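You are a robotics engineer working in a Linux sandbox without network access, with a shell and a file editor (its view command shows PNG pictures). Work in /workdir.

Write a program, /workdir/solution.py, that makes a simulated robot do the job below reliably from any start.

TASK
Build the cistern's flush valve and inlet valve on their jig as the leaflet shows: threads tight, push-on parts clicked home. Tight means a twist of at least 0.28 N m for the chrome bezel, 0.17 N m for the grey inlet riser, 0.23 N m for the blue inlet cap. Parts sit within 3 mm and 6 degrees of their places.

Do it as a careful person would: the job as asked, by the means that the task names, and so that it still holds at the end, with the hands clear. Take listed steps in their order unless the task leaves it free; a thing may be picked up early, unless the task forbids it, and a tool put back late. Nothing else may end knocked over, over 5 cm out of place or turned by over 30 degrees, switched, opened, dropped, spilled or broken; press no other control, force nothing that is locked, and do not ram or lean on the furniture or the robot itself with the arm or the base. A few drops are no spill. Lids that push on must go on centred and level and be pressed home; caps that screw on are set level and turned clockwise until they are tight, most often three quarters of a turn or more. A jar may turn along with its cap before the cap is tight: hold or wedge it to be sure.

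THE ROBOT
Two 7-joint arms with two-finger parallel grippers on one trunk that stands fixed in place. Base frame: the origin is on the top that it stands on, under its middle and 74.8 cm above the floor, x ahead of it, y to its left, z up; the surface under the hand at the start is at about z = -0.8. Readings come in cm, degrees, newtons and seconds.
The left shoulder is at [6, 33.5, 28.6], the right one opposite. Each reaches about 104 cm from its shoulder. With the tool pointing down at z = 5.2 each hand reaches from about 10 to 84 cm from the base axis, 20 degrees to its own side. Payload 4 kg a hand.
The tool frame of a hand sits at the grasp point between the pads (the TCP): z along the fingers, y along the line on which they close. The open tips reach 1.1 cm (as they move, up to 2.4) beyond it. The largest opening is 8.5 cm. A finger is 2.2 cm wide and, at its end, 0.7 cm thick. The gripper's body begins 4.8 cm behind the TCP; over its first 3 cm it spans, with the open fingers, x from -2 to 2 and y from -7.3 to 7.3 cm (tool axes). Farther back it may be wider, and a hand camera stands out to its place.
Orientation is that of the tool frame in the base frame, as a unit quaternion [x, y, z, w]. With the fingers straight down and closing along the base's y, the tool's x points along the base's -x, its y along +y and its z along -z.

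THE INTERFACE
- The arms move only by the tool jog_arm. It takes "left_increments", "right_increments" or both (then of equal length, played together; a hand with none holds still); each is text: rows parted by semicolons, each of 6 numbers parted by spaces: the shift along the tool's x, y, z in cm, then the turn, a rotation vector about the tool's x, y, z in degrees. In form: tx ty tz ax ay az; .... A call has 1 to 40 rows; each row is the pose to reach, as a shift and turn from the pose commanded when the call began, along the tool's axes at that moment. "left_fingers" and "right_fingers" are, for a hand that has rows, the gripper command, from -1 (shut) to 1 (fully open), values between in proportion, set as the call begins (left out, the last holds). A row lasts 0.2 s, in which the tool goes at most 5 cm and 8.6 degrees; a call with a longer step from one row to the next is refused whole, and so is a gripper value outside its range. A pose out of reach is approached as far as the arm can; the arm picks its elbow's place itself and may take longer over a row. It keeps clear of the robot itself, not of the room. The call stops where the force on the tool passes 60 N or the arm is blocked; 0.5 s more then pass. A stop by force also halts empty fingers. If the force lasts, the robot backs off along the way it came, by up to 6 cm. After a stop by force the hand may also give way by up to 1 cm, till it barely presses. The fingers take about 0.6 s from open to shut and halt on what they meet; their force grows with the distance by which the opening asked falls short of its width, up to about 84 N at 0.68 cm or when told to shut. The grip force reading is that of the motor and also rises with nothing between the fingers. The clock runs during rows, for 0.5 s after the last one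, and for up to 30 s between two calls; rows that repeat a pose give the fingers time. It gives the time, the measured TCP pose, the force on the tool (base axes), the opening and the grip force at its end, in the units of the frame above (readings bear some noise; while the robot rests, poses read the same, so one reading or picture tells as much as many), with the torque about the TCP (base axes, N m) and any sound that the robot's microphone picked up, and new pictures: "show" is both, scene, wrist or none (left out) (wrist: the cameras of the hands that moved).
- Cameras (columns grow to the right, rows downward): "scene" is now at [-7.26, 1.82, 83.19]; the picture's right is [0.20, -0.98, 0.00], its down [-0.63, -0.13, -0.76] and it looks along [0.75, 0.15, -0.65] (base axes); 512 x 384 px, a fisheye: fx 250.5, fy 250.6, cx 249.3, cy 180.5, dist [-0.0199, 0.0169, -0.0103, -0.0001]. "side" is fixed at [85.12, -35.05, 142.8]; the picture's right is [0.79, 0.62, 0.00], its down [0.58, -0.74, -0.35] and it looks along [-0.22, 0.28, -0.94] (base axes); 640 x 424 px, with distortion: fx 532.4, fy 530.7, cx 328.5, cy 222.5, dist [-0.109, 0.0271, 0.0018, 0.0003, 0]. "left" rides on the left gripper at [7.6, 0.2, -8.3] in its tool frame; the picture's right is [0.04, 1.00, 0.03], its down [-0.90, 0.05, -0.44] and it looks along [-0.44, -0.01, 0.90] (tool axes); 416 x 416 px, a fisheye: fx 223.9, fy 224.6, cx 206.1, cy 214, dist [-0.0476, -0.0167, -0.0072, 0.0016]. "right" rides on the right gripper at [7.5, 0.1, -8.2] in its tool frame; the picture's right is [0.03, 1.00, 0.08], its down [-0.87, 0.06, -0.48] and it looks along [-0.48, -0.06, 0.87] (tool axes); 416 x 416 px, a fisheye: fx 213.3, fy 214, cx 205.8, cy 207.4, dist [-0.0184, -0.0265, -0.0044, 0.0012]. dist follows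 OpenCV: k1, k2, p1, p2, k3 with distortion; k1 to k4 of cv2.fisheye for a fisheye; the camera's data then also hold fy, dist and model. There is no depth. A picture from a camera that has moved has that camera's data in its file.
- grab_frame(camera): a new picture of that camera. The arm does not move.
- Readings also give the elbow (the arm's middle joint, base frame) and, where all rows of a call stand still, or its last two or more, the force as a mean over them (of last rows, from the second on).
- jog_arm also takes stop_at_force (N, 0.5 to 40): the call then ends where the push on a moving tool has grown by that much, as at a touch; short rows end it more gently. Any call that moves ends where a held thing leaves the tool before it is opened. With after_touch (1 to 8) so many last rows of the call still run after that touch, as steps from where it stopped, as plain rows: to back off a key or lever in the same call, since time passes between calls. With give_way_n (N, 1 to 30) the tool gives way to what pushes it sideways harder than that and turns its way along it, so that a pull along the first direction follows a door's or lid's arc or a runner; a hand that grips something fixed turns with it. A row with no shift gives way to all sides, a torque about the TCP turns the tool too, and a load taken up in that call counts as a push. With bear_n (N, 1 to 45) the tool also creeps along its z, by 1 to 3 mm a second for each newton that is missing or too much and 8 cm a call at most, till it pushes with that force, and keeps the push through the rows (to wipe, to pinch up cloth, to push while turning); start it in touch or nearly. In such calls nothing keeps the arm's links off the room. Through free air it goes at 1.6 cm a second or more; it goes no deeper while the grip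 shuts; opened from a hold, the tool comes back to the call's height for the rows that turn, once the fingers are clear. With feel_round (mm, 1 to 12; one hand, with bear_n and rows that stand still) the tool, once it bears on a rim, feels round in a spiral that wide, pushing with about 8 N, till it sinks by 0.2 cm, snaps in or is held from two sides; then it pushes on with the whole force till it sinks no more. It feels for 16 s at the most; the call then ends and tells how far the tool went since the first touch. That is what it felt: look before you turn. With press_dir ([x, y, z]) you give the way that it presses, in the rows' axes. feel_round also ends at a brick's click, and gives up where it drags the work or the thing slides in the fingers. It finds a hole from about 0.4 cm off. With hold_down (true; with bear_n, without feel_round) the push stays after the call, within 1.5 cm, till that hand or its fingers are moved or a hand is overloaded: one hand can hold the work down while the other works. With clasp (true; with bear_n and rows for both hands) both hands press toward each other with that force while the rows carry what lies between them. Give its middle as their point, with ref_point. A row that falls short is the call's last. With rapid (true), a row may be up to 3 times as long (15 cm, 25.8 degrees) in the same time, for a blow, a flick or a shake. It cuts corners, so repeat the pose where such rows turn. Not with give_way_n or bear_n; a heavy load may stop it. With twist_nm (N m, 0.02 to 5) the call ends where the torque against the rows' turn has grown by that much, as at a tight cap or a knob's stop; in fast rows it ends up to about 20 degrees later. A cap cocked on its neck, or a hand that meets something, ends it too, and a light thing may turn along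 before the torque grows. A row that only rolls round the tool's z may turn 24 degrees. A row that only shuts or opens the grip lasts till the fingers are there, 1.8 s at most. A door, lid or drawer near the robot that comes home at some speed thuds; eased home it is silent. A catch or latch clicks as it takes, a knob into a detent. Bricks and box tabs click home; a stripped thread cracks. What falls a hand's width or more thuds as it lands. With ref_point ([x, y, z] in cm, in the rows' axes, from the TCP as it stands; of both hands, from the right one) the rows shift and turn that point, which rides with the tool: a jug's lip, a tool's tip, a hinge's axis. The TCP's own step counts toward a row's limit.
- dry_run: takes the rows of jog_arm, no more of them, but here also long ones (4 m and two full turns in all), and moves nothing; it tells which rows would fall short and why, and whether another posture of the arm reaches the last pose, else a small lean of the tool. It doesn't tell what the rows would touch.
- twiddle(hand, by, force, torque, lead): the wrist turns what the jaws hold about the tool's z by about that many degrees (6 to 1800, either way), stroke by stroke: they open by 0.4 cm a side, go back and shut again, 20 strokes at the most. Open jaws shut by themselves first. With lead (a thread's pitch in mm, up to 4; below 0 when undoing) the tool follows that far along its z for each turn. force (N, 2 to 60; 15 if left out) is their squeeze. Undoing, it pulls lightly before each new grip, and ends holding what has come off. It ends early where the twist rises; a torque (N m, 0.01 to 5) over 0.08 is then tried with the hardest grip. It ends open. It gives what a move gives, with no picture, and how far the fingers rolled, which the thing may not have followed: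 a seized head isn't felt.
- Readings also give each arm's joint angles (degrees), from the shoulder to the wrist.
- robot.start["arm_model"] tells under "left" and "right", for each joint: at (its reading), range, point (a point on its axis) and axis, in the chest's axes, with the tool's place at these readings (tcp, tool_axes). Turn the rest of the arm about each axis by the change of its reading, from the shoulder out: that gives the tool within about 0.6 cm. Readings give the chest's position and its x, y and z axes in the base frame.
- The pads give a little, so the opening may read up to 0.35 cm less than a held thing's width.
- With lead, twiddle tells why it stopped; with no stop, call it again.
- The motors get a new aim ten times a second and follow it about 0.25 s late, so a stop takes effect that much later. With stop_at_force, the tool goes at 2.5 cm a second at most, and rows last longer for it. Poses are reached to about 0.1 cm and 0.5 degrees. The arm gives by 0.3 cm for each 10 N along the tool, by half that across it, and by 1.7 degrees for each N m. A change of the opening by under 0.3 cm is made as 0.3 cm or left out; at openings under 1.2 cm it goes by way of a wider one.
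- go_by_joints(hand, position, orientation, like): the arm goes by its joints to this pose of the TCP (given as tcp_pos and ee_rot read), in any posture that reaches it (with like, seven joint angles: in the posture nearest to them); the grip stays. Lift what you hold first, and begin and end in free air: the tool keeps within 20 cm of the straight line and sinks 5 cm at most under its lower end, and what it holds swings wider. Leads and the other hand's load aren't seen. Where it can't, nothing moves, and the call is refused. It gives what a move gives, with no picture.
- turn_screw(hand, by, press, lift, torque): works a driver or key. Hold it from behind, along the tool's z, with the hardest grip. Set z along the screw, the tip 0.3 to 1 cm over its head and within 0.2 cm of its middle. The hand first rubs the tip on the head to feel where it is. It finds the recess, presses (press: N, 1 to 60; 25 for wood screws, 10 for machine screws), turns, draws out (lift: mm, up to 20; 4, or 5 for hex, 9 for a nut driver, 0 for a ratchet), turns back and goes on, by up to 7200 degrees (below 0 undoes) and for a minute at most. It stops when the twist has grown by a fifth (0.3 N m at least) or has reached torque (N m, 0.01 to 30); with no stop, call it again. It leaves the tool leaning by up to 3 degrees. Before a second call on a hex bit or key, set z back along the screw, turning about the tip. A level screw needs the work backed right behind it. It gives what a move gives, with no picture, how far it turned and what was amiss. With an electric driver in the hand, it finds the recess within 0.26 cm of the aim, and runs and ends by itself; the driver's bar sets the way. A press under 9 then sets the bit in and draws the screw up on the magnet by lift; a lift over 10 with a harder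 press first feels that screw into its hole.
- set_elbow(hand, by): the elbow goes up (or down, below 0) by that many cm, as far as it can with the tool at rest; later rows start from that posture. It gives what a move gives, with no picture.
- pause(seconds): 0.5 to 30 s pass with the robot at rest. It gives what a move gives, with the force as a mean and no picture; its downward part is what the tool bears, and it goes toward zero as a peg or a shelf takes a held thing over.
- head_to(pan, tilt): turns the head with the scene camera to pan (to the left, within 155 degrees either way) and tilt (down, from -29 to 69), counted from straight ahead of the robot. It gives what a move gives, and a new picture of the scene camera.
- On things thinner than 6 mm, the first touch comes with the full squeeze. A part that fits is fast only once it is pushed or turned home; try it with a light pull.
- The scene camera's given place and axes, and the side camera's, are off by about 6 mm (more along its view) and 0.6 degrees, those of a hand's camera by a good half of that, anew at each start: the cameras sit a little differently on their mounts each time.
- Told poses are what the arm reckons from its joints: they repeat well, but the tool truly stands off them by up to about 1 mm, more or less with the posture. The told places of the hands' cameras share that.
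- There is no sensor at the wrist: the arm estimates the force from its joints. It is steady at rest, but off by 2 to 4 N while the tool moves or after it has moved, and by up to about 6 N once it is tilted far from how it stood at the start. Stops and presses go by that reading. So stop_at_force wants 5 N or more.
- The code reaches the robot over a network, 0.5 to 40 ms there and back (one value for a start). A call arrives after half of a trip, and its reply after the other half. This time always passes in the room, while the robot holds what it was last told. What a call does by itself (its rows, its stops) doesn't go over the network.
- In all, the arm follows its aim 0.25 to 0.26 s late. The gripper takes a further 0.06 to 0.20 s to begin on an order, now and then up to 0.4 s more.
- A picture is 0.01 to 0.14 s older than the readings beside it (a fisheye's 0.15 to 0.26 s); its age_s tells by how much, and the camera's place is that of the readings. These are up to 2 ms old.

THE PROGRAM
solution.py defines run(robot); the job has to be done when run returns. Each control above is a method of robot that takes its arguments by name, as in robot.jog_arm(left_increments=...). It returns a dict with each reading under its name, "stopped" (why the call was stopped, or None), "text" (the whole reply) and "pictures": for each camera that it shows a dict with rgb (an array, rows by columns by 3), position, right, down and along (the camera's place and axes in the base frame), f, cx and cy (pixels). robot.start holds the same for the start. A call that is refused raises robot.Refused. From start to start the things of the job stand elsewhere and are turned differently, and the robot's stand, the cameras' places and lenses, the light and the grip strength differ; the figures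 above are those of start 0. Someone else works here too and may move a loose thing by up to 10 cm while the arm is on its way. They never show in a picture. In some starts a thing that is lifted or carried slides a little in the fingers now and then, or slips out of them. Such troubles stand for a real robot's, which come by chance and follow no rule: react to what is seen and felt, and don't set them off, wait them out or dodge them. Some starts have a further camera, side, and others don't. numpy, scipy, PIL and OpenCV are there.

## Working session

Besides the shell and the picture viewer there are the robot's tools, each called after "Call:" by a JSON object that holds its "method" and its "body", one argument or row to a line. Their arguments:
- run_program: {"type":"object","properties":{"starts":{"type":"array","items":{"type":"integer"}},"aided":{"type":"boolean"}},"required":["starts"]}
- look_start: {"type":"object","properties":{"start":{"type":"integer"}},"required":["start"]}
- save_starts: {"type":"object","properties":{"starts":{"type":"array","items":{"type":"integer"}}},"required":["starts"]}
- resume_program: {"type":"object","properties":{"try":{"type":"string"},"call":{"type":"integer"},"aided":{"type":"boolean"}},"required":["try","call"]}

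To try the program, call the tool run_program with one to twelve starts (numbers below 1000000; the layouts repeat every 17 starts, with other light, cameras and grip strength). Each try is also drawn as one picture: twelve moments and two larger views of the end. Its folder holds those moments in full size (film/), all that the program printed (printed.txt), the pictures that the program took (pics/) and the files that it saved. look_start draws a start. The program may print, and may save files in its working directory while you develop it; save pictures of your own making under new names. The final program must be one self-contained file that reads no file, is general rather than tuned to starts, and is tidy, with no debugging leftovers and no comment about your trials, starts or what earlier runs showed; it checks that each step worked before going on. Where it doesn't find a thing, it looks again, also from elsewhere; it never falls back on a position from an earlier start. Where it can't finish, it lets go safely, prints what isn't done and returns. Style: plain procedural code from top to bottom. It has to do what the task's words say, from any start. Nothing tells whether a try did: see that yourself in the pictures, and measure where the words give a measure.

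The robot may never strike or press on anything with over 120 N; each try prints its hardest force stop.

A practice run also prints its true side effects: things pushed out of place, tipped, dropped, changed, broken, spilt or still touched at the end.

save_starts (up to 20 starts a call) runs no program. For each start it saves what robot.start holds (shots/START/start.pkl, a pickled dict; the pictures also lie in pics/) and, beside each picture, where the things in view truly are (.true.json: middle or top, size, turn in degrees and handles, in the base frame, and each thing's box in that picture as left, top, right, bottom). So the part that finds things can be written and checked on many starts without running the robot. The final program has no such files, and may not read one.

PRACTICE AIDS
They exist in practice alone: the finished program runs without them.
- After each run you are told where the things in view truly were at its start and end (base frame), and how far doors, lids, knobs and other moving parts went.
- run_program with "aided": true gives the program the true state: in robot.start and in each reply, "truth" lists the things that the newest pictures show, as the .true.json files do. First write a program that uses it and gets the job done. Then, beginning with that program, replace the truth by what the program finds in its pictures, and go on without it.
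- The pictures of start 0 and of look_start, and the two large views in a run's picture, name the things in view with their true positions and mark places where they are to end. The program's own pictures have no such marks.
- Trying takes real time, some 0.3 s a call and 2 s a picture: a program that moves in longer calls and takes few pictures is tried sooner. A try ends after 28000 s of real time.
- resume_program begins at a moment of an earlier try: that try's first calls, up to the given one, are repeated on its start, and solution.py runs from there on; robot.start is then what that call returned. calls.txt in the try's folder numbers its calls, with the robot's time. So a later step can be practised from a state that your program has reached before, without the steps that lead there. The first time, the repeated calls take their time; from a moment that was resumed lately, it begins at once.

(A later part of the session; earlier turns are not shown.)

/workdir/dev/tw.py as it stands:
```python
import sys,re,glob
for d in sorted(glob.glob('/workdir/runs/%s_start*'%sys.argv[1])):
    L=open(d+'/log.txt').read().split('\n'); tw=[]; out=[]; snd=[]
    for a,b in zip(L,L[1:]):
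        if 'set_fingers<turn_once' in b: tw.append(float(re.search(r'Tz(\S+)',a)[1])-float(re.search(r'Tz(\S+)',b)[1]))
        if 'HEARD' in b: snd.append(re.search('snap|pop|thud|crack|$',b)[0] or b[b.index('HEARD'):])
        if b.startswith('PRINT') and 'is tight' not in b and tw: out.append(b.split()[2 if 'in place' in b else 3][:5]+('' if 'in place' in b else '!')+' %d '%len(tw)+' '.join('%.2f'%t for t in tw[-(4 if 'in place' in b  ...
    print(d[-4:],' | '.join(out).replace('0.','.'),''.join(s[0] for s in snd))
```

Call:
{"method": "run_program", "body": {
  "starts": [1027,1028,1029,1030,1031,1032,1033,1034,1035,1036,1037,1038]
}}

```text
start 1027: the program ran to its end; ended at 1966 s after 1329 calls; force stops 0; side effects: none; picture: runs/053_start1027/film.png
truly, at the start (base frame, cm): black base gasket middle [37.8, -21.1, 0.1]; red flush seal middle [58.4, 14.9, 0.1]; white overflow tube middle [23.6, -7.3, 4.7], turned -5.0 degrees; blue float middle [28.3, 28.3, 1.4], turned -5.0 degrees; green centre button middle [61.5, -0.2, 2.1], turned 109.0 degrees; black float cup middle [59.5, -10.0, 1.6], turned 84.0 degrees; yellow inlet filter middle [78.7, 25.9, 1.3], turned 1.0 degrees; orange diaphragm middle [82.4, -3.7, 0.1], turned 27.0 degrees; grey valve seat middle [42.6, 5.8, 1.8], turned 150.0 degrees; white valve tower middle [26.9, 6.5, 2.5], turned 168.0 degrees; chrome bezel middle [9.3, -11.0, 0.8], turned 171.0 degrees; teal ring button middle [72.5, -2.1, 0.4], turned -124.0 degrees; grey inlet riser middle [76.5, 19.9, 7.9], turned 5.0 degrees; blue inlet cap middle [88.2, 34.1, 1.3], turned -154.0 degrees; leaflet middle [53.7, 35.6, 12.5], turned 5.0 degrees
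truly, at the end (base frame, cm): black base gasket middle [51.0, 7.4, 3.3]; red flush seal middle [51.0, 7.5, 5.0]; white overflow tube middle [51.0, 7.3, 8.8], turned 35.0 degrees; blue float middle [50.9, 7.3, 7.4], turned 69.0 degrees; green centre button middle [51.0, 7.2, 16.1], turned 176.0 degrees; black float cup middle [60.1, 8.0, 9.6], turned 94.0 degrees; yellow inlet filter middle [60.0, 8.0, 14.1], turned -76.0 degrees; orange diaphragm middle [60.1, 8.0, 15.5], turned -114.0 degrees; grey valve seat middle [51.0, 7.3, 3.1], turned -169.0 degrees; white valve tower middle [51.1, 7.3, 10.1], turned -61.0 degrees; chrome bezel middle [51.1, 7.3, 15.6], turned 145.0 degrees; teal ring button middle [51.1, 7.3, 16.8], turned 152.0 degrees; grey inlet riser middle [60.0, 8.1, 7.9], turned 139.0 degrees; blue inlet cap middle [60.0, 8.1, 14.8], turned 132.0 degrees
At the tower: the tower slipped out of the fingers.
At the tower: the tower lies otherwise than it seemed.

start 1028: the program ran to its end; ended at 1924 s after 1318 calls; force stops 0; side effects: none; picture: runs/053_start1028/film.png
truly, at the start (base frame, cm): black base gasket middle [55.9, -11.6, -0.1]; red flush seal middle [43.3, -14.5, -0.1]; white overflow tube middle [14.5, -10.5, 4.5], turned 115.0 degrees; blue float middle [27.8, 16.9, 1.2], turned -158.0 degrees; green centre button middle [59.0, 9.8, 1.9], turned -89.0 degrees; black float cup middle [65.3, 14.0, 1.4], turned -139.0 degrees; yellow inlet filter middle [78.2, -3.3, 1.1], turned -149.0 degrees; orange diaphragm middle [81.2, -7.9, -0.1], turned -127.0 degrees; grey valve seat middle [62.9, -8.6, 1.6], turned -167.0 degrees; white valve tower middle [21.4, -14.1, 2.3], turned 163.0 degrees; chrome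 bezel middle [11.8, -3.0, 0.5], turned 50.0 degrees; teal ring button middle [73.0, -4.8, 0.2], turned -135.0 degrees; grey inlet riser middle [80.2, 11.4, 7.7], turned -1.0 degrees; blue inlet cap middle [70.4, 6.1, 1.1], turned 7.0 degrees; leaflet middle [57.5, 29.7, 13.7], turned 0.0 degrees
truly, at the end (base frame, cm): black base gasket middle [53.7, 1.1, 3.1]; red flush seal middle [53.6, 1.3, 4.8]; white overflow tube middle [53.6, 1.2, 8.6], turned 81.0 degrees; blue float middle [53.5, 1.2, 7.2], turned 100.0 degrees; green centre button middle [53.7, 1.1, 15.9], turned -112.0 degrees; black float cup middle [62.7, 1.1, 9.4], turned -40.0 degrees; yellow inlet filter middle [62.7, 1.1, 13.9], turned 145.0 degrees; orange diaphragm middle [62.7, 1.1, 15.3], turned 75.0 degrees; grey valve seat middle [53.7, 1.1, 2.9], turned 142.0 degrees; white valve tower middle [53.7, 1.1, 9.9], turned 18.0 degrees; chrome bezel middle [53.7, 1.1, 15.4], turned -58.0 degrees; teal ring button middle [53.7, 1.1, 16.6], turned 131.0 degrees; grey inlet riser middle [62.7, 1.0, 7.7], turned -180.0 degrees; blue inlet cap middle [62.7, 1.0, 14.6], turned -140.0 degrees
At the tower: the tower is not where it was.

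start 1029: the program ran to its end; ended at 1475 s after 1086 calls; force stops 0; side effects: none; picture: runs/053_start1029/film.png
truly, at the start (base frame, cm): black base gasket middle [42.8, -1.5, -0.1]; red flush seal middle [41.7, 5.8, -0.1]; white overflow tube middle [37.3, -12.0, 5.2], turned -125.0 degrees; blue float middle [53.3, 28.8, 1.2], turned -18.0 degrees; green centre button middle [50.1, -7.8, 1.9], turned -56.0 degrees; black float cup middle [18.7, -5.2, 1.4], turned 19.0 degrees; yellow inlet filter middle [26.8, -30.3, 1.1], turned -153.0 degrees; orange diaphragm middle [21.2, -22.3, -0.1], turned -15.0 degrees; grey valve seat middle [23.4, 5.0, 1.6], turned 13.0 degrees; white valve tower middle [22.2, 30.7, 2.3], turned -128.0 degrees; chrome bezel middle [39.4, 16.2, 0.5], turned 146.0 degrees; teal ring button middle [32.2, -22.3, 0.2], turned -166.0 degrees; grey inlet riser middle [42.9, -27.8, 7.7], turned -94.0 degrees; blue inlet cap middle [25.9, -10.9, 1.1], turned -148.0 degrees; leaflet middle [63.5, -10.8, 12.2], turned -92.0 degrees
truly, at the end (base frame, cm): black base gasket middle [34.3, -0.7, 3.1]; red flush seal middle [34.4, -0.8, 4.7]; white overflow tube middle [34.4, -0.6, 8.6], turned -143.0 degrees; blue float middle [34.5, -0.6, 7.2], turned -86.0 degrees; green centre button middle [34.4, -0.6, 15.8], turned -52.0 degrees; black float cup middle [33.8, -9.6, 9.4], turned 29.0 degrees; yellow inlet filter middle [33.7, -9.7, 13.8], turned -143.0 degrees; orange diaphragm middle [33.7, -9.7, 15.3], turned -4.0 degrees; grey valve seat middle [34.4, -0.6, 2.8], turned 33.0 degrees; white valve tower middle [34.4, -0.6, 9.9], turned 89.0 degrees; chrome bezel middle [34.4, -0.6, 15.4], turned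 -35.0 degrees; teal ring button middle [34.4, -0.6, 16.6], turned -151.0 degrees; grey inlet riser middle [33.7, -9.7, 7.7], turned -120.0 degrees; blue inlet cap middle [33.7, -9.7, 14.6], turned -122.0 degrees

start 1030: the program ran to its end; ended at 2175 s after 1437 calls; force stops 0; side effects: none; picture: runs/053_start1030/film.png
truly, at the start (base frame, cm): black base gasket middle [50.8, 13.3, 0.1]; red flush seal middle [74.4, -24.2, 0.1]; white overflow tube middle [73.2, -2.1, 4.6], turned -117.0 degrees; blue float middle [95.6, -5.5, 1.4], turned -162.0 degrees; green centre button middle [76.2, 20.8, 2.0], turned 68.0 degrees; black float cup middle [49.0, -15.0, 1.6], turned -62.0 degrees; yellow inlet filter middle [24.7, -19.3, 1.3], turned -84.0 degrees; orange diaphragm middle [45.4, 5.4, 0.1], turned -67.0 degrees; grey valve seat middle [32.7, 8.4, 1.8], turned 22.0 degrees; white valve tower middle [82.1, -4.6, 2.4], turned -52.0 degrees; chrome bezel middle [16.7, -26.0, 0.7], turned -96.0 degrees; teal ring button middle [61.0, -8.0, 0.4], turned 43.0 degrees; grey inlet riser middle [24.1, -13.8, 7.7], turned 180.0 degrees; blue inlet cap middle [36.6, -10.9, 1.3], turned 44.0 degrees; leaflet middle [46.2, -31.3, 13.6], turned 180.0 degrees
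truly, at the end (base frame, cm): black base gasket middle [50.5, -3.5, 3.2]; red flush seal middle [50.5, -3.5, 4.8]; white overflow tube middle [50.6, -3.4, 8.6], turned -143.0 degrees; blue float middle [50.6, -3.4, 7.3], turned 37.0 degrees; green centre button middle [50.6, -3.4, 15.7], turned 155.0 degrees; black float cup middle [41.7, -3.5, 9.4], turned 17.0 degrees; yellow inlet filter middle [41.7, -3.4, 13.7], turned -4.0 degrees; orange diaphragm middle [41.7, -3.4, 15.1], turned -137.0 degrees; grey valve seat middle [50.6, -3.5, 3.0], turned -8.0 degrees; white valve tower middle [50.6, -3.4, 9.9], turned -25.0 degrees; chrome bezel middle [50.6, -3.4, 15.2], turned 10.0 degrees; teal ring button middle [50.6, -3.4, 16.4], turned 135.0 degrees; grey inlet riser middle [41.7, -3.4, 7.7], turned -156.0 degrees; blue inlet cap middle [41.7, -3.4, 14.4], turned -81.0 degrees
At the button: the button slipped out of the fingers.
At the button: the button slipped out of the fingers.
At the button: the button slipped out of the fingers.

start 1031: the program ran to its end; ended at 1644 s after 1172 calls; force stops 0; side effects: none; picture: runs/053_start1031/film.png
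truly, at the start (base frame, cm): black base gasket middle [23.3, -0.5, 0.3]; red flush seal middle [22.0, 10.8, 0.3]; white overflow tube middle [26.2, 13.7, 5.1], turned 81.0 degrees; blue float middle [45.2, -3.6, 1.7], turned -7.0 degrees; green centre button middle [42.6, -16.7, 2.4], turned 177.0 degrees; black float cup middle [21.9, -9.5, 1.9], turned 153.0 degrees; yellow inlet filter middle [36.7, -9.0, 2.3], turned 103.0 degrees; orange diaphragm middle [36.5, -49.0, 0.3], turned 114.0 degrees; grey valve seat middle [14.8, -19.9, 2.1], turned -72.0 degrees; white valve tower middle [22.8, 28.3, 2.8], turned 42.0 degrees; chrome bezel middle [37.4, 25.5, 1.0], turned -140.0 degrees; teal ring button middle [24.3, -24.7, 0.6], turned -50.0 degrees; grey inlet riser middle [40.8, -33.0, 8.5], turned -96.0 degrees; blue inlet cap middle [29.2, -28.6, 1.5], turned 132.0 degrees; leaflet middle [60.0, -11.5, 12.3], turned -89.0 degrees
truly, at the end (base frame, cm): black base gasket middle [33.1, -5.5, 3.7]; red flush seal middle [33.3, -5.6, 5.4]; white overflow tube middle [33.2, -5.5, 9.4], turned 39.0 degrees; blue float middle [33.1, -5.5, 8.0], turned -14.0 degrees; green centre button middle [33.3, -5.5, 17.0], turned 174.0 degrees; black float cup middle [32.2, -14.9, 10.3], turned -127.0 degrees; yellow inlet filter middle [32.1, -15.0, 14.9], turned -167.0 degrees; orange diaphragm middle [32.2, -14.9, 16.4], turned -138.0 degrees; grey valve seat middle [33.2, -5.5, 3.4], turned -67.0 degrees; white valve tower middle [33.2, -5.5, 10.8], turned -101.0 degrees; chrome bezel middle [33.2, -5.5, 16.5], turned -97.0 degrees; teal ring button middle [33.2, -5.5, 17.8], turned -60.0 degrees; grey inlet riser middle [32.2, -15.0, 8.5], turned 100.0 degrees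; blue inlet cap middle [32.2, -15.0, 15.7], turned 158.0 degrees
At the tower: the tower is not where it was.

start 1032: the program ran to its end; ended at 1723 s after 1195 calls; force stops 0; side effects: none; picture: runs/053_start1032/film.png
truly, at the start (base frame, cm): black base gasket middle [71.4, 30.7, -0.2]; red flush seal middle [98.7, 22.9, -0.2]; white overflow tube middle [52.6, 13.3, 4.3], turned -113.0 degrees; blue float middle [39.0, 9.7, 1.1], turned -65.0 degrees; green centre button middle [68.3, 4.4, 1.8], turned 21.0 degrees; black float cup middle [24.7, 4.1, 1.3], turned 148.0 degrees; yellow inlet filter middle [25.3, -3.4, 1.0], turned -122.0 degrees; orange diaphragm middle [19.5, 23.0, -0.2], turned -111.0 degrees; grey valve seat middle [59.4, 23.3, 1.5], turned -134.0 degrees; white valve tower middle [81.3, 16.2, 2.1], turned -134.0 degrees; chrome bezel middle [53.9, -4.0, 0.4], turned -52.0 degrees; teal ring button middle [84.2, 30.7, 0.1], turned -66.0 degrees; grey inlet riser middle [28.4, -10.4, 7.5], turned -167.0 degrees; blue inlet cap middle [51.3, 25.6, 1.0], turned 60.0 degrees; leaflet middle [60.4, -21.7, 12.4], turned -166.0 degrees
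truly, at the end (base frame, cm): black base gasket middle [51.8, 5.6, 3.0]; red flush seal middle [51.9, 5.7, 4.6]; white overflow tube middle [51.9, 5.6, 8.3], turned -55.0 degrees; blue float middle [51.9, 5.7, 7.0], turned -160.0 degrees; green centre button middle [51.9, 5.6, 15.5], turned 56.0 degrees; black float cup middle [43.2, 3.6, 9.2], turned 133.0 degrees; yellow inlet filter middle [43.2, 3.6, 13.6], turned -69.0 degrees; orange diaphragm middle [43.1, 3.6, 15.0], turned -150.0 degrees; grey valve seat middle [51.9, 5.6, 2.7], turned 176.0 degrees; white valve tower middle [51.9, 5.7, 9.7], turned 94.0 degrees; chrome bezel middle [51.9, 5.7, 15.0], turned 26.0 degrees; teal ring button middle [51.9, 5.7, 16.2], turned 156.0 degrees; grey inlet riser middle [43.2, 3.7, 7.5], turned -5.0 degrees; blue inlet cap middle [43.2, 3.7, 14.3], turned 71.0 degrees
At the seal: the seal lies otherwise than it seemed.
At the ring: the ring is not where it was.

start 1033: the program ran to its end; ended at 2094 s after 1360 calls; force stops 0; side effects: none; picture: runs/053_start1033/film.png
truly, at the start (base frame, cm): black base gasket middle [57.3, 7.9, 0.0]; red flush seal middle [48.1, 0.0, 0.0]; white overflow tube middle [55.0, -21.7, 4.6], turned -41.0 degrees; blue float middle [2.2, -10.8, 1.3], turned 167.0 degrees; green centre button middle [65.8, 9.9, 2.0], turned 75.0 degrees; black float cup middle [68.6, -35.4, 1.5], turned 172.0 degrees; yellow inlet filter middle [11.1, -7.4, 0.5], turned 100.0 degrees; orange diaphragm middle [28.3, -1.8, 0.1], turned 136.0 degrees; grey valve seat middle [33.7, -22.8, 1.7], turned -102.0 degrees; white valve tower middle [44.3, -21.2, 2.4], turned 161.0 degrees; chrome bezel middle [82.6,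 -23.3, 0.7], turned -37.0 degrees; teal ring button middle [16.0, -4.7, 0.3], turned -73.0 degrees; grey inlet riser middle [18.8, -18.2, 7.8], turned 170.0 degrees; blue inlet cap middle [21.4, -13.7, 1.2], turned 122.0 degrees; leaflet middle [41.3, -40.9, 13.0], turned 168.0 degrees
truly, at the end (base frame, cm): black base gasket middle [46.6, -12.4, 3.2]; white overflow tube middle [46.7, -12.3, 8.6], turned 1.0 degrees; blue float middle [46.7, -12.3, 7.3], turned 155.0 degrees; green centre button middle [46.6, -12.4, 15.9], turned 22.0 degrees; black float cup middle [37.7, -10.8, 9.5], turned 88.0 degrees; yellow inlet filter middle [37.8, -10.8, 13.9], turned 23.0 degrees; orange diaphragm middle [37.8, -10.8, 15.3], turned 167.0 degrees; grey valve seat middle [46.6, -12.4, 3.0], turned -28.0 degrees; white valve tower middle [46.6, -12.4, 10.0], turned 0.0 degrees; chrome bezel middle [46.6, -12.4, 15.4], turned 136.0 degrees; teal ring button middle [46.6, -12.4, 16.6], turned -124.0 degrees; grey inlet riser middle [37.8, -10.8, 7.8], turned -7.0 degrees; blue inlet cap middle [37.8, -10.8, 14.6], turned 76.0 degrees
At the float: the float slipped out of the fingers.
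At the float: no hand can get at the diaphragm.
At the bezel: the bezel slipped out of the fingers.
At the bezel: the bezel slipped out of the fingers.

start 1034: the program ran to its end; ended at 2014 s after 1342 calls; force stops 0; side effects: none; picture: runs/053_start1034/film.png
truly, at the start (base frame, cm): black base gasket middle [34.3, -23.6, -0.4]; red flush seal middle [43.2, 2.9, -0.4]; white overflow tube middle [18.8, -6.7, 4.4], turned 127.0 degrees; blue float middle [10.4, -4.7, 1.0], turned 142.0 degrees; green centre button middle [37.3, -0.9, 1.7], turned -136.0 degrees; black float cup middle [45.6, -16.8, 1.2], turned -84.0 degrees; yellow inlet filter middle [55.0, -26.8, 0.9], turned -84.0 degrees; orange diaphragm middle [53.1, -19.3, -0.3], turned 73.0 degrees; grey valve seat middle [38.9, -15.1, 1.4], turned 115.0 degrees; white valve tower middle [19.5, 19.3, 2.1], turned -179.0 degrees; chrome bezel middle [17.9, 0.5, 0.3], turned -16.0 degrees; teal ring button middle [60.2, -15.9, 0.0], turned -101.0 degrees; grey inlet riser middle [72.4, -4.0, 7.7], turned -14.0 degrees; blue inlet cap middle [67.8, -17.0, 0.9], turned -9.0 degrees; leaflet middle [62.6, 17.8, 11.6], turned -18.0 degrees
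truly, at the end (base frame, cm): black base gasket middle [44.2, -7.5, 3.0]; red flush seal middle [44.1, -7.6, 4.7]; white overflow tube middle [44.2, -7.5, 8.6], turned 142.0 degrees; blue float middle [44.2, -7.4, 7.2], turned -120.0 degrees; green centre button middle [44.2, -7.6, 16.1], turned 164.0 degrees; black float cup middle [53.2, -9.8, 9.5], turned -29.0 degrees; yellow inlet filter middle [53.2, -9.9, 14.0], turned -80.0 degrees; orange diaphragm middle [53.1, -9.9, 15.5], turned 47.0 degrees; grey valve seat middle [44.2, -7.6, 2.7], turned 69.0 degrees; white valve tower middle [44.2, -7.6, 10.0], turned -159.0 degrees; chrome bezel middle [44.2, -7.6, 15.6], turned -147.0 degrees; teal ring button middle [44.2, -7.6, 16.9], turned -35.0 degrees; grey inlet riser middle [53.2, -9.9, 7.7], turned 38.0 degrees; blue inlet cap middle [53.2, -9.9, 14.8], turned -140.0 degrees
At the tube: the tube slipped out of the fingers.
At the float: the float is not where it was.
At the float: the float slipped out of the fingers.
At the riser: the riser slipped out of the fingers.

start 1035: the program ran to its end; ended at 1725 s after 1216 calls; force stops 0; side effects: none; picture: runs/053_start1035/film.png
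truly, at the start (base frame, cm): black base gasket middle [68.0, 9.5, -0.1]; red flush seal middle [29.8, 6.9, -0.1]; white overflow tube middle [61.4, -2.0, 4.6], turned -5.0 degrees; blue float middle [32.7, -16.0, 1.3], turned -7.0 degrees; green centre button middle [65.5, 8.9, 2.7], turned 129.0 degrees; black float cup middle [50.1, 4.4, 1.5], turned -84.0 degrees; yellow inlet filter middle [36.4, -1.5, 1.9], turned 162.0 degrees; orange diaphragm middle [64.1, -7.6, -0.1], turned 95.0 degrees; grey valve seat middle [35.3, 12.5, 1.7], turned -119.0 degrees; white valve tower middle [85.4, 6.2, 2.4], turned 75.0 degrees; chrome bezel middle [51.3, -13.0, 0.6], turned -88.0 degrees; teal ring button middle [16.1, 3.7, 0.2], turned -108.0 degrees; grey inlet riser middle [20.7, -14.6, 8.0], turned 178.0 degrees; blue inlet cap middle [14.4, -24.2, 1.1], turned -25.0 degrees; leaflet middle [43.4, -31.3, 12.1], turned 180.0 degrees
truly, at the end (base frame, cm): black base gasket middle [47.3, -4.9, 3.3]; red flush seal middle [47.4, -4.9, 4.9]; white overflow tube middle [47.5, -4.9, 8.9], turned -5.0 degrees; blue float middle [47.5, -4.8, 7.5], turned 12.0 degrees; green centre button middle [47.4, -4.9, 16.4], turned 98.0 degrees; black float cup middle [38.0, -4.6, 9.8], turned -158.0 degrees; yellow inlet filter middle [38.1, -4.6, 14.4], turned 166.0 degrees; orange diaphragm middle [38.0, -4.5, 15.8], turned 75.0 degrees; grey valve seat middle [47.4, -4.9, 3.0], turned -119.0 degrees; white valve tower middle [47.4, -4.9, 10.3], turned 165.0 degrees; chrome bezel middle [47.4, -4.9, 15.9], turned -82.0 degrees; teal ring button middle [47.4, -4.9, 17.2], turned -132.0 degrees; grey inlet riser middle [38.1, -4.6, 8.0], turned 56.0 degrees; blue inlet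 cap middle [38.1, -4.6, 15.1], turned 151.0 degrees
At the bezel: the bezel is not where it was.

start 1036: the program ran to its end; ended at 1514 s after 1090 calls; force stops 0; side effects: none; picture: runs/053_start1036/film.png
truly, at the start (base frame, cm): black base gasket middle [10.0, -4.0, -0.2]; red flush seal middle [17.0, -13.5, -0.2]; white overflow tube middle [12.3, 17.5, 4.4], turned -32.0 degrees; blue float middle [24.3, -18.0, 1.1], turned -13.0 degrees; green centre button middle [10.8, 6.1, 1.8], turned 0.0 degrees; black float cup middle [-1.1, 17.4, 1.3], turned 90.0 degrees; yellow inlet filter middle [34.9, -25.7, 1.0], turned 53.0 degrees; orange diaphragm middle [39.2, -26.9, -0.2], turned -28.0 degrees; grey valve seat middle [51.8, -6.0, 1.5], turned 55.0 degrees; white valve tower middle [20.5, 1.9, 2.2], turned 49.0 degrees; chrome bezel middle [33.2, 5.5, 0.4], turned -72.0 degrees; teal ring button middle [42.3, -1.7, 0.1], turned -56.0 degrees; grey inlet riser middle [60.7, -16.2, 7.6], turned -38.0 degrees; blue inlet cap middle [31.5, -33.8, 1.0], turned 31.0 degrees; leaflet middle [64.7, 6.3, 11.9], turned -38.0 degrees
truly, at the end (base frame, cm): black base gasket middle [33.3, -8.4, 3.0]; red flush seal middle [33.4, -8.3, 4.7]; white overflow tube middle [33.3, -8.3, 8.5], turned -14.0 degrees; blue float middle [33.3, -8.2, 7.1], turned -5.0 degrees; green centre button middle [33.3, -8.3, 15.8], turned -25.0 degrees; black float cup middle [40.6, -13.9, 9.4], turned -30.0 degrees; yellow inlet filter middle [40.5, -13.9, 13.8], turned 43.0 degrees; orange diaphragm middle [40.5, -13.8, 15.2], turned -24.0 degrees; grey valve seat middle [33.3, -8.3, 2.7], turned 15.0 degrees; white valve tower middle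 [33.3, -8.3, 9.9], turned 25.0 degrees; chrome bezel middle [33.3, -8.3, 15.3], turned 129.0 degrees; teal ring button middle [33.3, -8.3, 16.5], turned -90.0 degrees; grey inlet riser middle [40.5, -13.9, 7.6], turned -116.0 degrees; blue inlet cap middle [40.5, -13.9, 14.5], turned 101.0 degrees

start 1037: the program ran to its end; ended at 1840 s after 1309 calls; force stops 0; side effects: none; picture: runs/053_start1037/film.png
truly, at the start (base frame, cm): black base gasket middle [36.0, -11.6, -0.5]; red flush seal middle [46.4, 11.6, -0.5]; white overflow tube middle [37.0, 3.8, 4.2], turned -126.0 degrees; blue float middle [20.7, -8.1, 0.9], turned 81.0 degrees; green centre button middle [60.4, 12.9, 1.6], turned 155.0 degrees; black float cup middle [69.4, 12.6, 1.1], turned -52.0 degrees; yellow inlet filter middle [62.4, -7.1, 0.8], turned 159.0 degrees; orange diaphragm middle [76.2, -6.3, -0.4], turned 134.0 degrees; grey valve seat middle [47.5, -6.6, 1.3], turned -80.0 degrees; white valve tower middle [15.6, 8.8, 2.0], turned 21.0 degrees; chrome bezel middle [96.5, 20.6, 0.2], turned 35.0 degrees; teal ring button middle [52.8, -14.4, -0.1], turned -126.0 degrees; grey inlet riser middle [79.1, 17.9, 7.5], turned 4.0 degrees; blue inlet cap middle [77.9, 4.1, 0.8], turned 86.0 degrees; leaflet middle [59.6, 33.1, 12.4], turned 10.0 degrees
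truly, at the end (base frame, cm): black base gasket middle [53.6, 5.5, 2.8]; red flush seal middle [53.5, 5.6, 4.5]; white overflow tube middle [53.5, 5.6, 8.4], turned -115.0 degrees; blue float middle [53.4, 5.6, 7.0], turned 137.0 degrees; green centre button middle [53.6, 5.5, 15.8], turned 28.0 degrees; black float cup middle [62.7, 6.3, 9.3], turned -102.0 degrees; yellow inlet filter middle [62.7, 6.2, 13.8], turned 167.0 degrees; orange diaphragm middle [62.6, 6.3, 15.2], turned -2.0 degrees; grey valve seat middle [53.5, 5.6, 2.6], turned -70.0 degrees; white valve tower middle [53.6, 5.5, 9.8], turned -25.0 degrees; chrome bezel middle [53.6, 5.5, 15.3], turned 51.0 degrees; teal ring button middle [53.6, 5.5, 16.6], turned -116.0 degrees; grey inlet riser middle [62.7, 6.2, 7.5], turned -153.0 degrees; blue inlet cap middle [62.7, 6.2, 14.5], turned -171.0 degrees

start 1038: the program ran to its end; ended at 1690 s after 1174 calls; force stops 0; side effects: none; picture: runs/053_start1038/film.png
truly, at the start (base frame, cm): black base gasket middle [38.3, -13.7, -0.4]; red flush seal middle [16.2, 26.5, -0.4]; white overflow tube middle [21.9, 10.9, 4.1], turned -35.0 degrees; blue float middle [30.4, 25.8, 0.9], turned -93.0 degrees; green centre button middle [43.8, 1.0, 1.5], turned 151.0 degrees; black float cup middle [17.2, -6.6, 1.1], turned 90.0 degrees; yellow inlet filter middle [26.2, -32.0, 0.7], turned 76.0 degrees; orange diaphragm middle [25.0, -20.6, -0.4], turned 47.0 degrees; grey valve seat middle [45.3, 28.1, 1.3], turned -49.0 degrees; white valve tower middle [28.5, 41.2, 1.9], turned -47.0 degrees; chrome bezel middle [45.4, 39.2, 0.2], turned 86.0 degrees; teal ring button middle [32.1, -22.1, -0.1], turned 90.0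 degrees; grey inlet riser middle [42.4, -27.4, 7.2], turned -86.0 degrees; blue inlet cap middle [13.8, -18.6, 0.7], turned 144.0 degrees; leaflet middle [60.0, -12.4, 12.9], turned -90.0 degrees
truly, at the end (base frame, cm): black base gasket middle [30.2, -1.6, 2.7]; red flush seal middle [30.2, -1.8, 4.4]; white overflow tube middle [30.3, -1.8, 8.1], turned -61.0 degrees; blue float middle [30.4, -1.8, 6.8], turned -68.0 degrees; green centre button middle [30.3, -1.7, 15.2], turned 170.0 degrees; black float cup middle [30.9, -10.6, 8.9], turned 60.0 degrees; yellow inlet filter middle [30.8, -10.5, 13.3], turned 85.0 degrees; orange diaphragm middle [30.8, -10.5, 14.7], turned 51.0 degrees; grey valve seat middle [30.3, -1.7, 2.5], turned -124.0 degrees; white valve tower middle [30.3, -1.7, 9.4], turned -57.0 degrees; chrome bezel middle [30.3, -1.7, 14.8], turned 167.0 degrees; teal ring button middle [30.3, -1.7, 15.9], turned 90.0 degrees; grey inlet riser middle [30.8, -10.6, 7.2], turned -151.0 degrees; blue inlet cap middle [30.8, -10.6, 14.0], turned -128.0 degrees
At the tower: the tower is not where it was.
```

```bash
cd /workdir/dev; python3 tw.py 053; cd ../runs; grep -n "thud\|crack" 053_start*/log.txt | cut -c1-200; grep -n "left the tool\|slipped" 053_start*/log.txt | cut -c1-220
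```

```text
1027 bezel 12 .47 .51 .61 .79 | riser 8 .02 .01 .37 .50 | cap 10 .05 .46 .49 .64 sspss
1028 bezel 12 .52 .36 .40 .42 | riser 11 .28 .33 .34 .25 | cap 14 .49 .32 .33 .40 sspss
1029 bezel 7 .00 -.11 -.02 .79 | riser 8 .01 .02 -.01 .51 | cap 9 .01 .38 .44 .80 sss
1030 bezel 11 .11 .44 .54 .70 | riser 9 .00 .03 .04 .44 | cap 12 .30 .49 .43 .52 sspsstt
1031 bezel 8 .07 .03 .23 1.08 | riser 9 .02 .00 .04 .65 | cap 8 .00 .01 .33 .69 sspss
1032 bezel 11 .32 .35 .52 .71 | riser 7 .00 .00 .02 .43 | cap 10 .46 .37 .47 .73 sspss
1033 bezel 8 .01 -.19 -.03 1.28 | riser 7 -.01 .00 .01 .57 | cap 8 .03 -.01 .05 .65 sstts
1034 bezel 10 -.01 .41 .45 .69 | riser 9 .04 .03 .01 .45 | cap 10 .03 .33 .51 .52 sss
1035 bezel 8 .02 -.02 .00 1.09 | riser 9 .00 .04 .05 .75 | cap 9 .01 .01 .44 .68 sss
1036 bezel 7 .00 -.05 -.01 .97 | riser 8 -.01 .03 -.01 .81 | cap 10 .38 .47 .51 1.17 sss
1037 bezel 9 .32 .03 .58 .84 | riser 12 .24 .30 .39 .27 | cap 10 .33 .36 .41 .35 sspss
1038 bezel 9 .00 -.03 .19 .81 | riser 9 -.03 .01 .17 .55 | cap 10 .02 .01 .43 .71 sss
053_start1030/log.txt:754:   go_joints<route<travel<set t1090 l [53.76  6.69 18.64]  F [-1.8 -1.8  1. ] Tz0.01 w 0.84 0.1 e[0 0 0] the held thing left the tool; the commanded pose is now the measured 
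053_start1030/log.txt:786:   go_joints<route<travel<set t1157 l [51.53  3.25 24.43]  F [-0.4 -1.   2.2] Tz0.09 w 0.8 0.0 e[0 0 0] the held thing left the tool; the commanded pose is now the measured o
053_start1030/log.txt:949:DONE button ['thud', 'thud, thud'] t1460
053_start1033/log.txt:572:   go_joints<route<travel<put t910 r [41.51 -4.17 24.  ] d[-5.15  8.13  7.08] F [ 1.   1.5 -0.6] Tz-0.11 w 4.16 0.1 e[0 0 0] the held thing left the tool; the commanded pose 
053_start1033/log.txt:604:   go_joints<route<travel<put t971 r [46.76 -6.79 24.11] d[0.07 5.51 7.16] F [ 1.4 -1.6 -0.4] Tz-0.07 w 3.88 0.0 e[0 0 0] the held thing left the tool; the commanded pose is 
053_start1033/log.txt:798:DONE bezel ['thud', 'thud'] t1357
053_start1027/log.txt:327:   go_joints<route<travel<set t475 r [27.71  4.11 10.96]  F [ 0.9  1.3 -0.8] Tz0.04 w 4.54 0.1 e[0 0 0] the held thing left the tool; the commanded pose is now the measured one 
053_start1027/log.txt:328:PRINT At the tower: the tower slipped out of the fingers.
053_start1028/log.txt:161:   glide<press<fasten t309 r [53.58  1.07  7.93]  F [-0.4  1.2 -0.2] Tz-0.08 w 3.64 0.1 e[0 0 0] the held thing left the tool; the commanded pose is now the measured one 
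053_start1028/log.txt:684:   glide<press<fasten t991 l [53.65  1.05 19.67]  F [ 1.  -0.5  0.4] Tz0.08 w 2.73 0.0 e[0 0 0] the held thing left the tool; the commanded pose is now the measured one 
053_start1030/log.txt:754:   go_joints<route<travel<set t1090 l [53.76  6.69 18.64]  F [-1.8 -1.8  1. ] Tz0.01 w 0.84 0.1 e[0 0 0] the held thing left the tool; the commanded pose is now the measured one HEARD thud
053_start1030/log.txt:755:PRINT At the button: the button slipped out of the fingers.
053_start1030/log.txt:786:   go_joints<route<travel<set t1157 l [51.53  3.25 24.43]  F [-0.4 -1.   2.2] Tz0.09 w 0.8 0.0 e[0 0 0] the held thing left the tool; the commanded pose is now the measured one HEARD thud, thud
053_start1030/log.txt:787:PRINT At the button: the button slipped out of the fingers.
053_start1030/log.txt:857:   trace<go_joints<route<trav t1331 l [65.71  2.98 10.7 ]  F [-0.4  1.6  2.1] Tz-0.10 w 0.97 0.1 e[0 0 0] the held thing left the tool; the commanded pose is now the measured one 
053_start1030/log.txt:858:PRINT At the button: the button slipped out of the fingers.
053_start1033/log.txt:219:   glide<press<fasten t468 l [ 46.61 -12.36   8.02]  F [ 1.3 -1.3 -1.9] Tz0.07 w 3.72 0.0 e[0 0 0] the held thing left the tool; the commanded pose is now the measured one 
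053_start1033/log.txt:322:   go_joints<route<travel<set t573 l [20.2  10.54 12.03]  F [ 0.2 -0.7 -1.1] Tz-0.01 w 2.92 0.1 e[0 0 0] the held thing left the tool; the commanded pose is now the measured one 
053_start1033/log.txt:323:PRINT At the float: the float slipped out of the fingers.
053_start1033/log.txt:572:   go_joints<route<travel<put t910 r [41.51 -4.17 24.  ] d[-5.15  8.13  7.08] F [ 1.   1.5 -0.6] Tz-0.11 w 4.16 0.1 e[0 0 0] the held thing left the tool; the commanded pose is now the measured 
053_start1033/log.txt:573:PRINT At the bezel: the bezel slipped out of the fingers.
053_start1033/log.txt:604:   go_joints<route<travel<put t971 r [46.76 -6.79 24.11] d[0.07 5.51 7.16] F [ 1.4 -1.6 -0.4] Tz-0.07 w 3.88 0.0 e[0 0 0] the held thing left the tool; the commanded pose is now the measured one
053_start1033/log.txt:605:PRINT At the bezel: the bezel slipped out of the fingers.
053_start1034/log.txt:226:   go_joints<route<travel<put t372 l [29.91 -8.96 15.31] d[-14.36  -1.35   3.58] F [2.8 2.8 1.3] Tz-0.06 w 0.74 0.0 e[0 0 0] the held thing left the tool; the commanded pose is now the measured 
053_start1034/log.txt:227:PRINT At the tube: the tube slipped out of the fingers.
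053_start1034/log.txt:321:   go_joints<route<travel<set t518 l [ 11.94 -12.89   8.5 ]  F [8.1 2.  1.2] Tz0.21 w 3.12 0.0 e[0 0 0] the held thing left the tool; the commanded pose is now the measured one 
053_start1034/log.txt:322:PRINT At the float: the float slipped out of the fingers.
053_start1034/log.txt:795:   go_joints<route<travel<set t1122 r [44.93  3.3  18.18]  F [0.6 1.2 1.3] Tz0.12 w 0.94 0.1 e[0 0 0] the held thing left the tool; the commanded pose is now the measured one 
053_start1034/log.txt:796:PRINT At the riser: the riser slipped out of the fingers.
053_start1036/log.txt:927:   set_fingers<pick<build_in< t1245 l [ 39.07 -26.98   1.8 ]  F [-1.8 -0.6 -0.3] Tz0.10 w 1.8 7.9 e[0 0 0] the held thing left the tool; the commanded pose is now the measured one 
053_start1037/log.txt:168:   glide<press<fasten t308 l [53.39  5.56  7.52]  F [0.  0.8 0.3] Tz0.05 w 3.79 0.1 e[0 0 0] the held thing left the tool; the commanded pose is now the measured one 
053_start1037/log.txt:646:   bear_down<push_until_click t870 r [53.43  5.57 19.67]  F [-1.  -0.2  1. ] Tz0.03 w 2.48 0.1 e[0 0 0] the held thing left the tool; the commanded pose is now the measured one HEARD snap
053_start1037/log.txt:648:   glide<press<fasten t873 r [53.53  5.47 19.97]  F [-0.1  0.2 -1. ] Tz-0.04 w 2.72 0.0 e[0 0 0] the held thing left the tool; the commanded pose is now the measured one 
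```

View /workdir/runs/053_start1033/film.png

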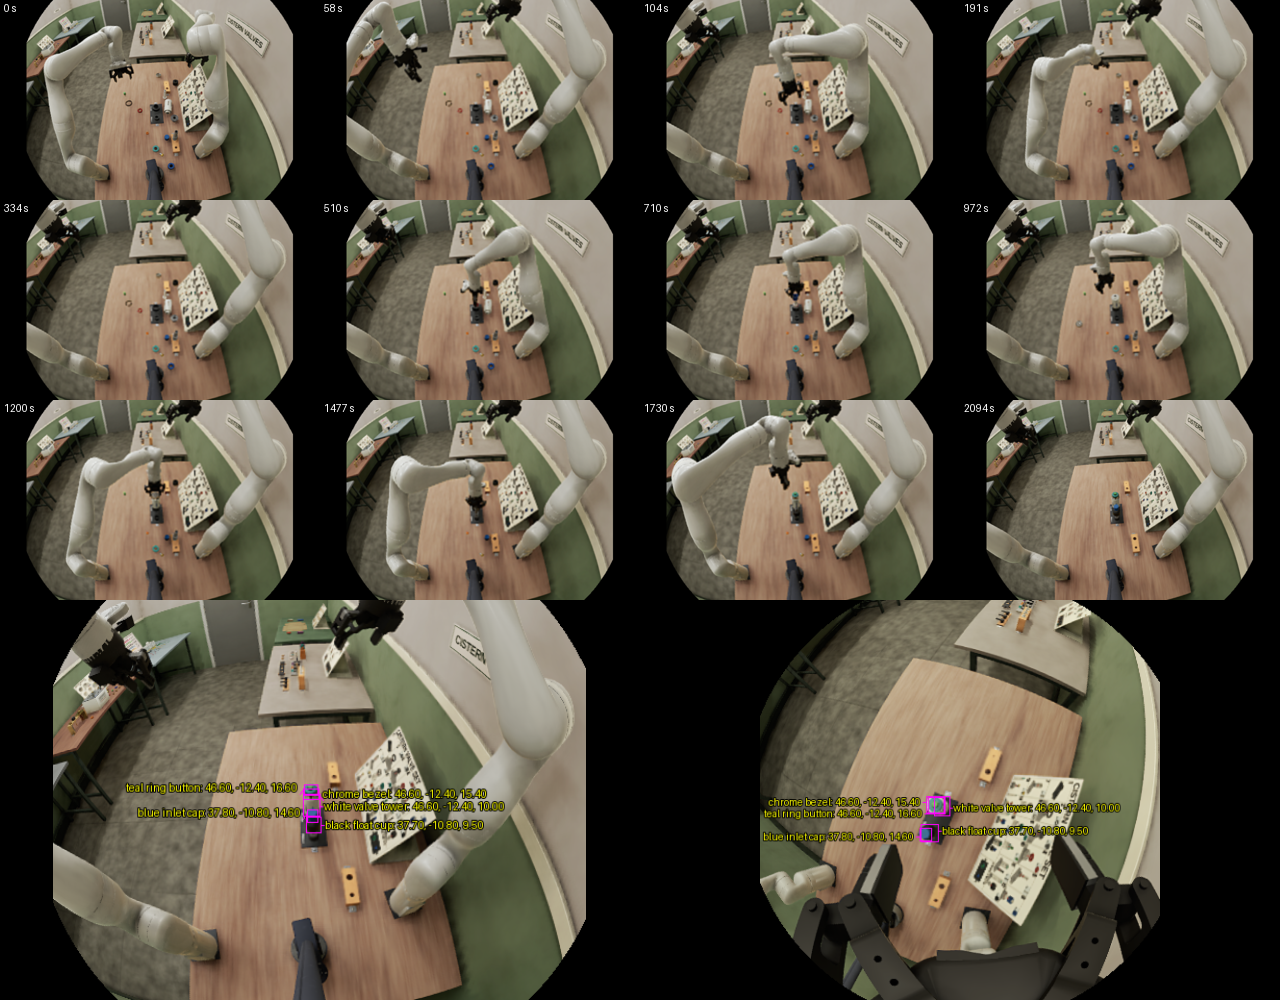

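```bash
cd /workdir/runs; for s in 1027 1028 1030 1031 1032 1037; do echo "== $s strokes before pop: $(sed '/HEARD pop/q' 053_start$s/log.txt | grep -c 'set_fingers<turn_once')"; grep -m1 -B4 -A2 "HEARD pop" 053_start$s/log.txt | cut -c1-140; done; sed -n 310,322p 053_start1034/log.txt | cut -c1-150
```

```text
== 1027 strokes before pop: 2
   go_joints<screw<fasten<fas t913 l [51.    7.25 17.48]  F [0.4 0.9 1. ] Tz0.04 w 6.19 0.1 e[-2 -3  1]  
   set_fingers<screw<fasten<f t914 l [51.    7.26 17.49]  F [0.  1.  1.3] Tz0.06 w 5.04 23.2 e[-2 -2  2]  
   bear_down<turn_once<screw t914 l [51.01  7.26 17.49]  F [-0.8  1.4  4.5] Tz0.05 w 5.04 23.8 e[ 0 -2 22]  
   go_joints<turn_once<screw< t916 l [51.    7.29 17.48]  F [-1.5  1.5  4.8] Tz0.10 w 5.04 23.9 e[-1  3 21]  
   go_joints<turn_once<screw< t918 l [51.02  7.24 17.46]  F [-0.5  2.1  3.8] Tz0.00 w 5.04 24.1 e[ 2 -5 19]  HEARD pop
   turn_once<screw<fasten t919 l [51.02  7.24 17.46]  F [-0.5  2.3  3.8] Tz0.00 w 5.04 24.0 e[ 1 -3 11]  
   set_fingers<turn_once<scre t920 l [51.    7.26 17.36]  F [0.3 0.6 1.1] Tz0.01 w 6.16 0.1 e[-1 -1  1]  HEARD snap
== 1028 strokes before pop: 6
   go_joints<screw<fasten<fas t817 l [53.68  1.15 17.18]  F [-0.7  0.   0.8] Tz0.09 w 6.16 0.1 e[0 2 1]  
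   set_fingers<screw<fasten<f t818 l [53.68  1.15 17.2 ]  F [ 0.2 -0.3  0.6] Tz0.17 w 5.04 22.1 e[0 2 3]  
   bear_down<turn_once<screw t819 l [53.7   1.14 17.19]  F [-0.5  0.   3.8] Tz0.17 w 5.04 22.2 e[ 0  1 22]  
   go_joints<turn_once<screw< t821 l [53.71  1.12 17.18]  F [-0.2  1.3  4.3] Tz0.16 w 5.04 21.7 e[ 1 -2 21]  
   go_joints<turn_once<screw< t823 l [53.68  1.04 17.18]  F [-0.1  0.6  3.1] Tz0.05 w 5.04 22.4 e[-3 -8 21]  HEARD pop
   turn_once<screw<fasten t824 l [53.69  1.04 17.18]  F [-0.2  0.   1.7] Tz0.02 w 5.04 22.2 e[-1 -5 12]  
   set_fingers<turn_once<scre t825 l [53.68  1.08 17.05]  F [0.9 0.  0.3] Tz0.18 w 6.19 0.1 e[-2 -1 -1]  HEARD snap
== 1030 strokes before pop: 4
   go_joints<screw<fasten<fas t874 r [50.58 -3.51 17.11]  F [ 0.5 -0.1  0.3] Tz-0.15 w 6.08 0.1 e[2 3 1]  
   go_joints<screw<fasten<fas t878 r [50.59 -3.68 17.16]  F [-0.3 -1.2 -1.2] Tz-0.09 w 6.08 0.1 e[ 2 -4  1]  
   set_fingers<screw<fasten<f t880 r [50.58 -3.67 17.18]  F [ 0.2 -0.5  0.9] Tz-0.06 w 5.0 34.0 e[ 1 -3  3]  
   bear_down<turn_once<screw t880 r [50.59 -3.66 17.17]  F [-0.5 -1.   4.2] Tz-0.05 w 5.0 33.7 e[ 1 -3 22]  
   go_joints<turn_once<screw< t882 r [50.6  -3.63 17.15]  F [ 0.9 -1.7  2.8] Tz-0.07 w 5.0 33.9 e[ 1  3 20]  HEARD pop
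   turn_once<screw<fasten t883 r [50.59 -3.6  17.15]  F [ 1.4 -1.5  1.7] Tz-0.09 w 5.0 33.4 e[ 0  5 12]  
   set_fingers<turn_once<scre t884 r [50.6  -3.6  17.04]  F [-0.3 -1.  -0.1] Tz0.00 w 6.08 0.1 e[1 5 1]  HEARD snap
== 1031 strokes before pop: 0
   bear_down<turn_once<screw t717 r [33.17 -5.61 18.35]  F [-0.3 -1.3  4.3] Tz-0.29 w 5.35 42.4 e[-1 -3 25]  
   go_joints<turn_once<screw< t719 r [33.16 -5.61 18.34]  F [-0.2 -0.8  5.2] Tz0.00 w 5.35 41.6 e[-1  0 24]  
   go_joints<turn_once<screw< t721 r [33.15 -5.61 18.33]  F [-0.2 -0.8  4.3] Tz-0.10 w 5.35 42.3 e[-1  0 23]  
   go_joints<turn_once<screw< t723 r [33.14 -5.59 18.32]  F [-0.5 -0.7  3.9] Tz-0.25 w 5.35 41.7 e[-1  2 22]  
   go_joints<turn_once<screw< t725 r [33.21 -5.58 18.3 ]  F [-0.9  0.5  3.6] Tz-0.10 w 5.35 41.5 e[ 7  1 20]  HEARD pop
   turn_once<screw<fasten t726 r [33.22 -5.58 18.31]  F [-0.7  0.5  1.5] Tz-0.12 w 5.35 42.3 e[ 5  1 13]  
   set_fingers<turn_once<scre t727 r [33.23 -5.58 18.16]  F [ 0.7  0.  -0.1] Tz-0.14 w 6.49 0.0 e[ 6  1 -2]  HEARD snap
== 1032 strokes before pop: 0
   go_joints<screw<fasten<fas t715 l [51.89  5.66 16.87]  F [-2.1 -0.9  1.4] Tz0.12 w 6.12 0.1 e[ 0 -3  0]  
   set_fingers<screw<fasten<f t716 l [51.89  5.66 16.89]  F [-2.1 -0.9  1.4] Tz0.09 w 5.0 34.8 e[ 0 -3  2]  
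   bear_down<turn_once<screw t717 l [51.9   5.66 16.89]  F [-2.8 -0.4  4.7] Tz0.08 w 5.0 35.1 e[ 1 -3 22]  
   go_joints<turn_once<screw< t719 l [51.92  5.64 16.88]  F [-0.3  1.   3.8] Tz0.23 w 5.0 35.5 e[ 2 -2 21]  
   go_joints<turn_once<screw< t721 l [51.94  5.64 16.86]  F [-0.7 -1.1  3.5] Tz0.07 w 5.0 35.2 e[ 2  0 19]  HEARD pop
   turn_once<screw<fasten t721 l [51.94  5.65 16.86]  F [-0.3 -1.2  2.4] Tz0.07 w 5.0 35.5 e[ 1  1 11]  
   set_fingers<turn_once<scre t722 l [51.92  5.64 16.76]  F [ 0.8 -1.4  0.5] Tz0.09 w 6.08 0.0 e[-1  0  1]  HEARD snap
== 1037 strokes before pop: 0
   set_fingers<screw<fasten<f t632 l [53.44  5.51 17.21]  F [1.2 0.2 3.1] Tz0.06 w 5.17 18.4 e[ 5 -2  9]  
   bear_down<turn_once<screw t633 l [53.46  5.48 17.21]  F [0.1 2.  6.6] Tz0.04 w 5.17 18.5 e[ 5 -1 29]  
   go_joints<turn_once<screw< t635 l [53.47  5.51 17.2 ]  F [-0.2  2.7  7. ] Tz0.10 w 5.17 18.5 e[ 1  3 28]  
   go_joints<turn_once<screw< t637 l [53.46  5.52 17.19]  F [-0.2  3.9  5.9] Tz0.15 w 5.17 18.3 e[-1  1 27]  
   go_joints<turn_once<screw< t639 l [53.47  5.48 17.18]  F [1.1 2.2 4.2] Tz0.04 w 5.17 18.3 e[ 1 -4 26]  HEARD pop
   turn_once<screw<fasten t640 l [53.49  5.47 17.18]  F [0.7 2.6 2.8] Tz0.04 w 5.17 18.2 e[ 3 -3 16]  
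   set_fingers<turn_once<scre t641 l [53.47  5.49 17.08]  F [ 0.1  1.1 -1.2] Tz0.05 w 6.31 0.1 e[ 1 -1  6]  HEARD snap
 at_home float NO
   set_fingers<pick<put_aside t503 l [10.43 -4.77 21.22]  F [0.9 1.4 1. ] Tz-0.03 w 5.93 0.1 e[-1 -1  6]  
   go_joints<route<travel<pic t508 l [ 3.27 -9.38  8.5 ]  F [0.2 1.3 1.3] Tz0.08 w 5.93 0.0 e[ 5 -4 -2]  
   wait<look<pick<put_aside<b t509 l [ 3.26 -9.38  8.53]  F [0.3 1.5 1.2] Tz0.09 w 5.93 0.1 e[ 4 -4  1]  
 sight float [-0.02  0.    0.01] [0. 0. 1.] score 0.87
   glide<pick<put_aside t510 l [ 3.22 -9.34  6.55]  F [0.3 1.7 1.3] Tz0.11 w 5.93 0.1 e[1 0 3]  
   glide<lower<pick t512 l [ 3.21 -9.33  2.03]  F [0.6 1.  1.1] Tz0.14 w 5.93 0.2 e[0 1 4]  
   set_fingers<pick<put_aside t514 l [ 3.21 -9.33  2.05]  F [0.7 1.2 1.4] Tz0.15 w 4.06 51.2 e[0 1 6]  
   wait<look<pick<put_aside<b t515 l [ 3.21 -9.33  2.05]  F [0.6 1.2 1.2] Tz0.14 w 4.06 51.1 e[0 1 6]  
 load float [0.8  0.01 2.76] moved [-0.06  0.01 -0.01] [ 0.02  0.   -0.01] score 0.75
   pick<put_aside<build_in t517 l [ 3.21 -9.34  8.53]  F [1.7 1.2 1.1] Tz-0.05 w 4.06 50.8 e[0 0 1]  
   go_joints<route<travel<set t518 l [ 11.94 -12.89   8.5 ]  F [8.1 2.  1.2] Tz0.21 w 3.12 0.0 e[0 0 0] the held thing left the tool; the commanded po
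PRINT At the float: the float slipped out of the fingers.
```

```bash
cd /workdir/runs; grep -l "crack" */log.txt */printed.txt 2>/dev/null | head; for f in $(grep -l "crack" */log.txt */printed.txt 2>/dev/null | head -3); do grep -m1 -B6 -A2 crack $f | cut -c1-170; done; grep -B12 "PRINT The bezel is tight" 053_start1033/log.txt | cut -c1-140
```

```text
   set_fingers<turn_once<scre t1334 l [ 46.65 -12.56  17.06]  F [-0.3 -0.5 -1.9] Tz0.02 w 6.08 0.1 e[ 8 -1  1]  
   go_joints<screw<fasten<fas t1339 l [ 46.75 -12.4   17.07]  F [ 0.6  1.9 -2. ] Tz0.18 w 6.08 0.2 e[ 3 -2 -2]  
   go_joints<screw<fasten<fas t1343 l [ 46.74 -12.37  17.18]  F [ 0.4  1.8 -2. ] Tz0.16 w 6.08 0.0 e[ 3 -7  0]  
   set_fingers<screw<fasten<f t1344 l [ 46.74 -12.36  17.18]  F [ 0.1  2.1 -1.8] Tz0.17 w 5.08 24.8 e[ 3 -6  0]  
   bear_down<turn_once<screw t1345 l [ 46.74 -12.36  17.18]  F [-0.3  2.6  0.9] Tz0.17 w 5.08 25.0 e[ 4 -7 20]  
   go_joints<turn_once<screw< t1347 l [ 46.74 -12.4   17.17]  F [-1.3  1.4  2.4] Tz-0.02 w 5.08 25.2 e[ 0 -4 19]  
   go_joints<turn_once<screw< t1349 l [ 46.72 -12.45  17.19]  F [-2.5  2.2  1.1] Tz0.07 w 5.08 25.0 e[-2 -5 21]  
   go_joints<turn_once<screw< t1351 l [ 46.7  -12.48  17.18]  F [-1.8  2.3  1.3] Tz0.38 w 5.08 25.5 e[-2 -3 20]  
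   go_joints<turn_once<screw< t1353 l [ 46.69 -12.61  17.12]  F [-0.7 -0.5  1.2] Tz1.36 w 5.08 29.5 e[ -1 -13  14]  
   turn_once<screw<fasten t1354 l [ 46.68 -12.62  17.12]  F [-0.8 -0.4  1.4] Tz1.34 w 5.08 28.9 e[-2 -9  8]  
   set_fingers<turn_once<scre t1355 l [ 46.73 -12.55  17.06]  F [ 1.2  1.5 -0.3] Tz0.06 w 6.08 0.1 e[ 3 -2  2]  
   back_off<draw_back<screw t1356 l [ 46.77 -12.52  21.95]  F [ 0.   0.4 -1.2] Tz-0.08 w 6.08 0.0 e[7 1 3]  
PRINT The bezel is tight: it has borne 1.28 N m.
```

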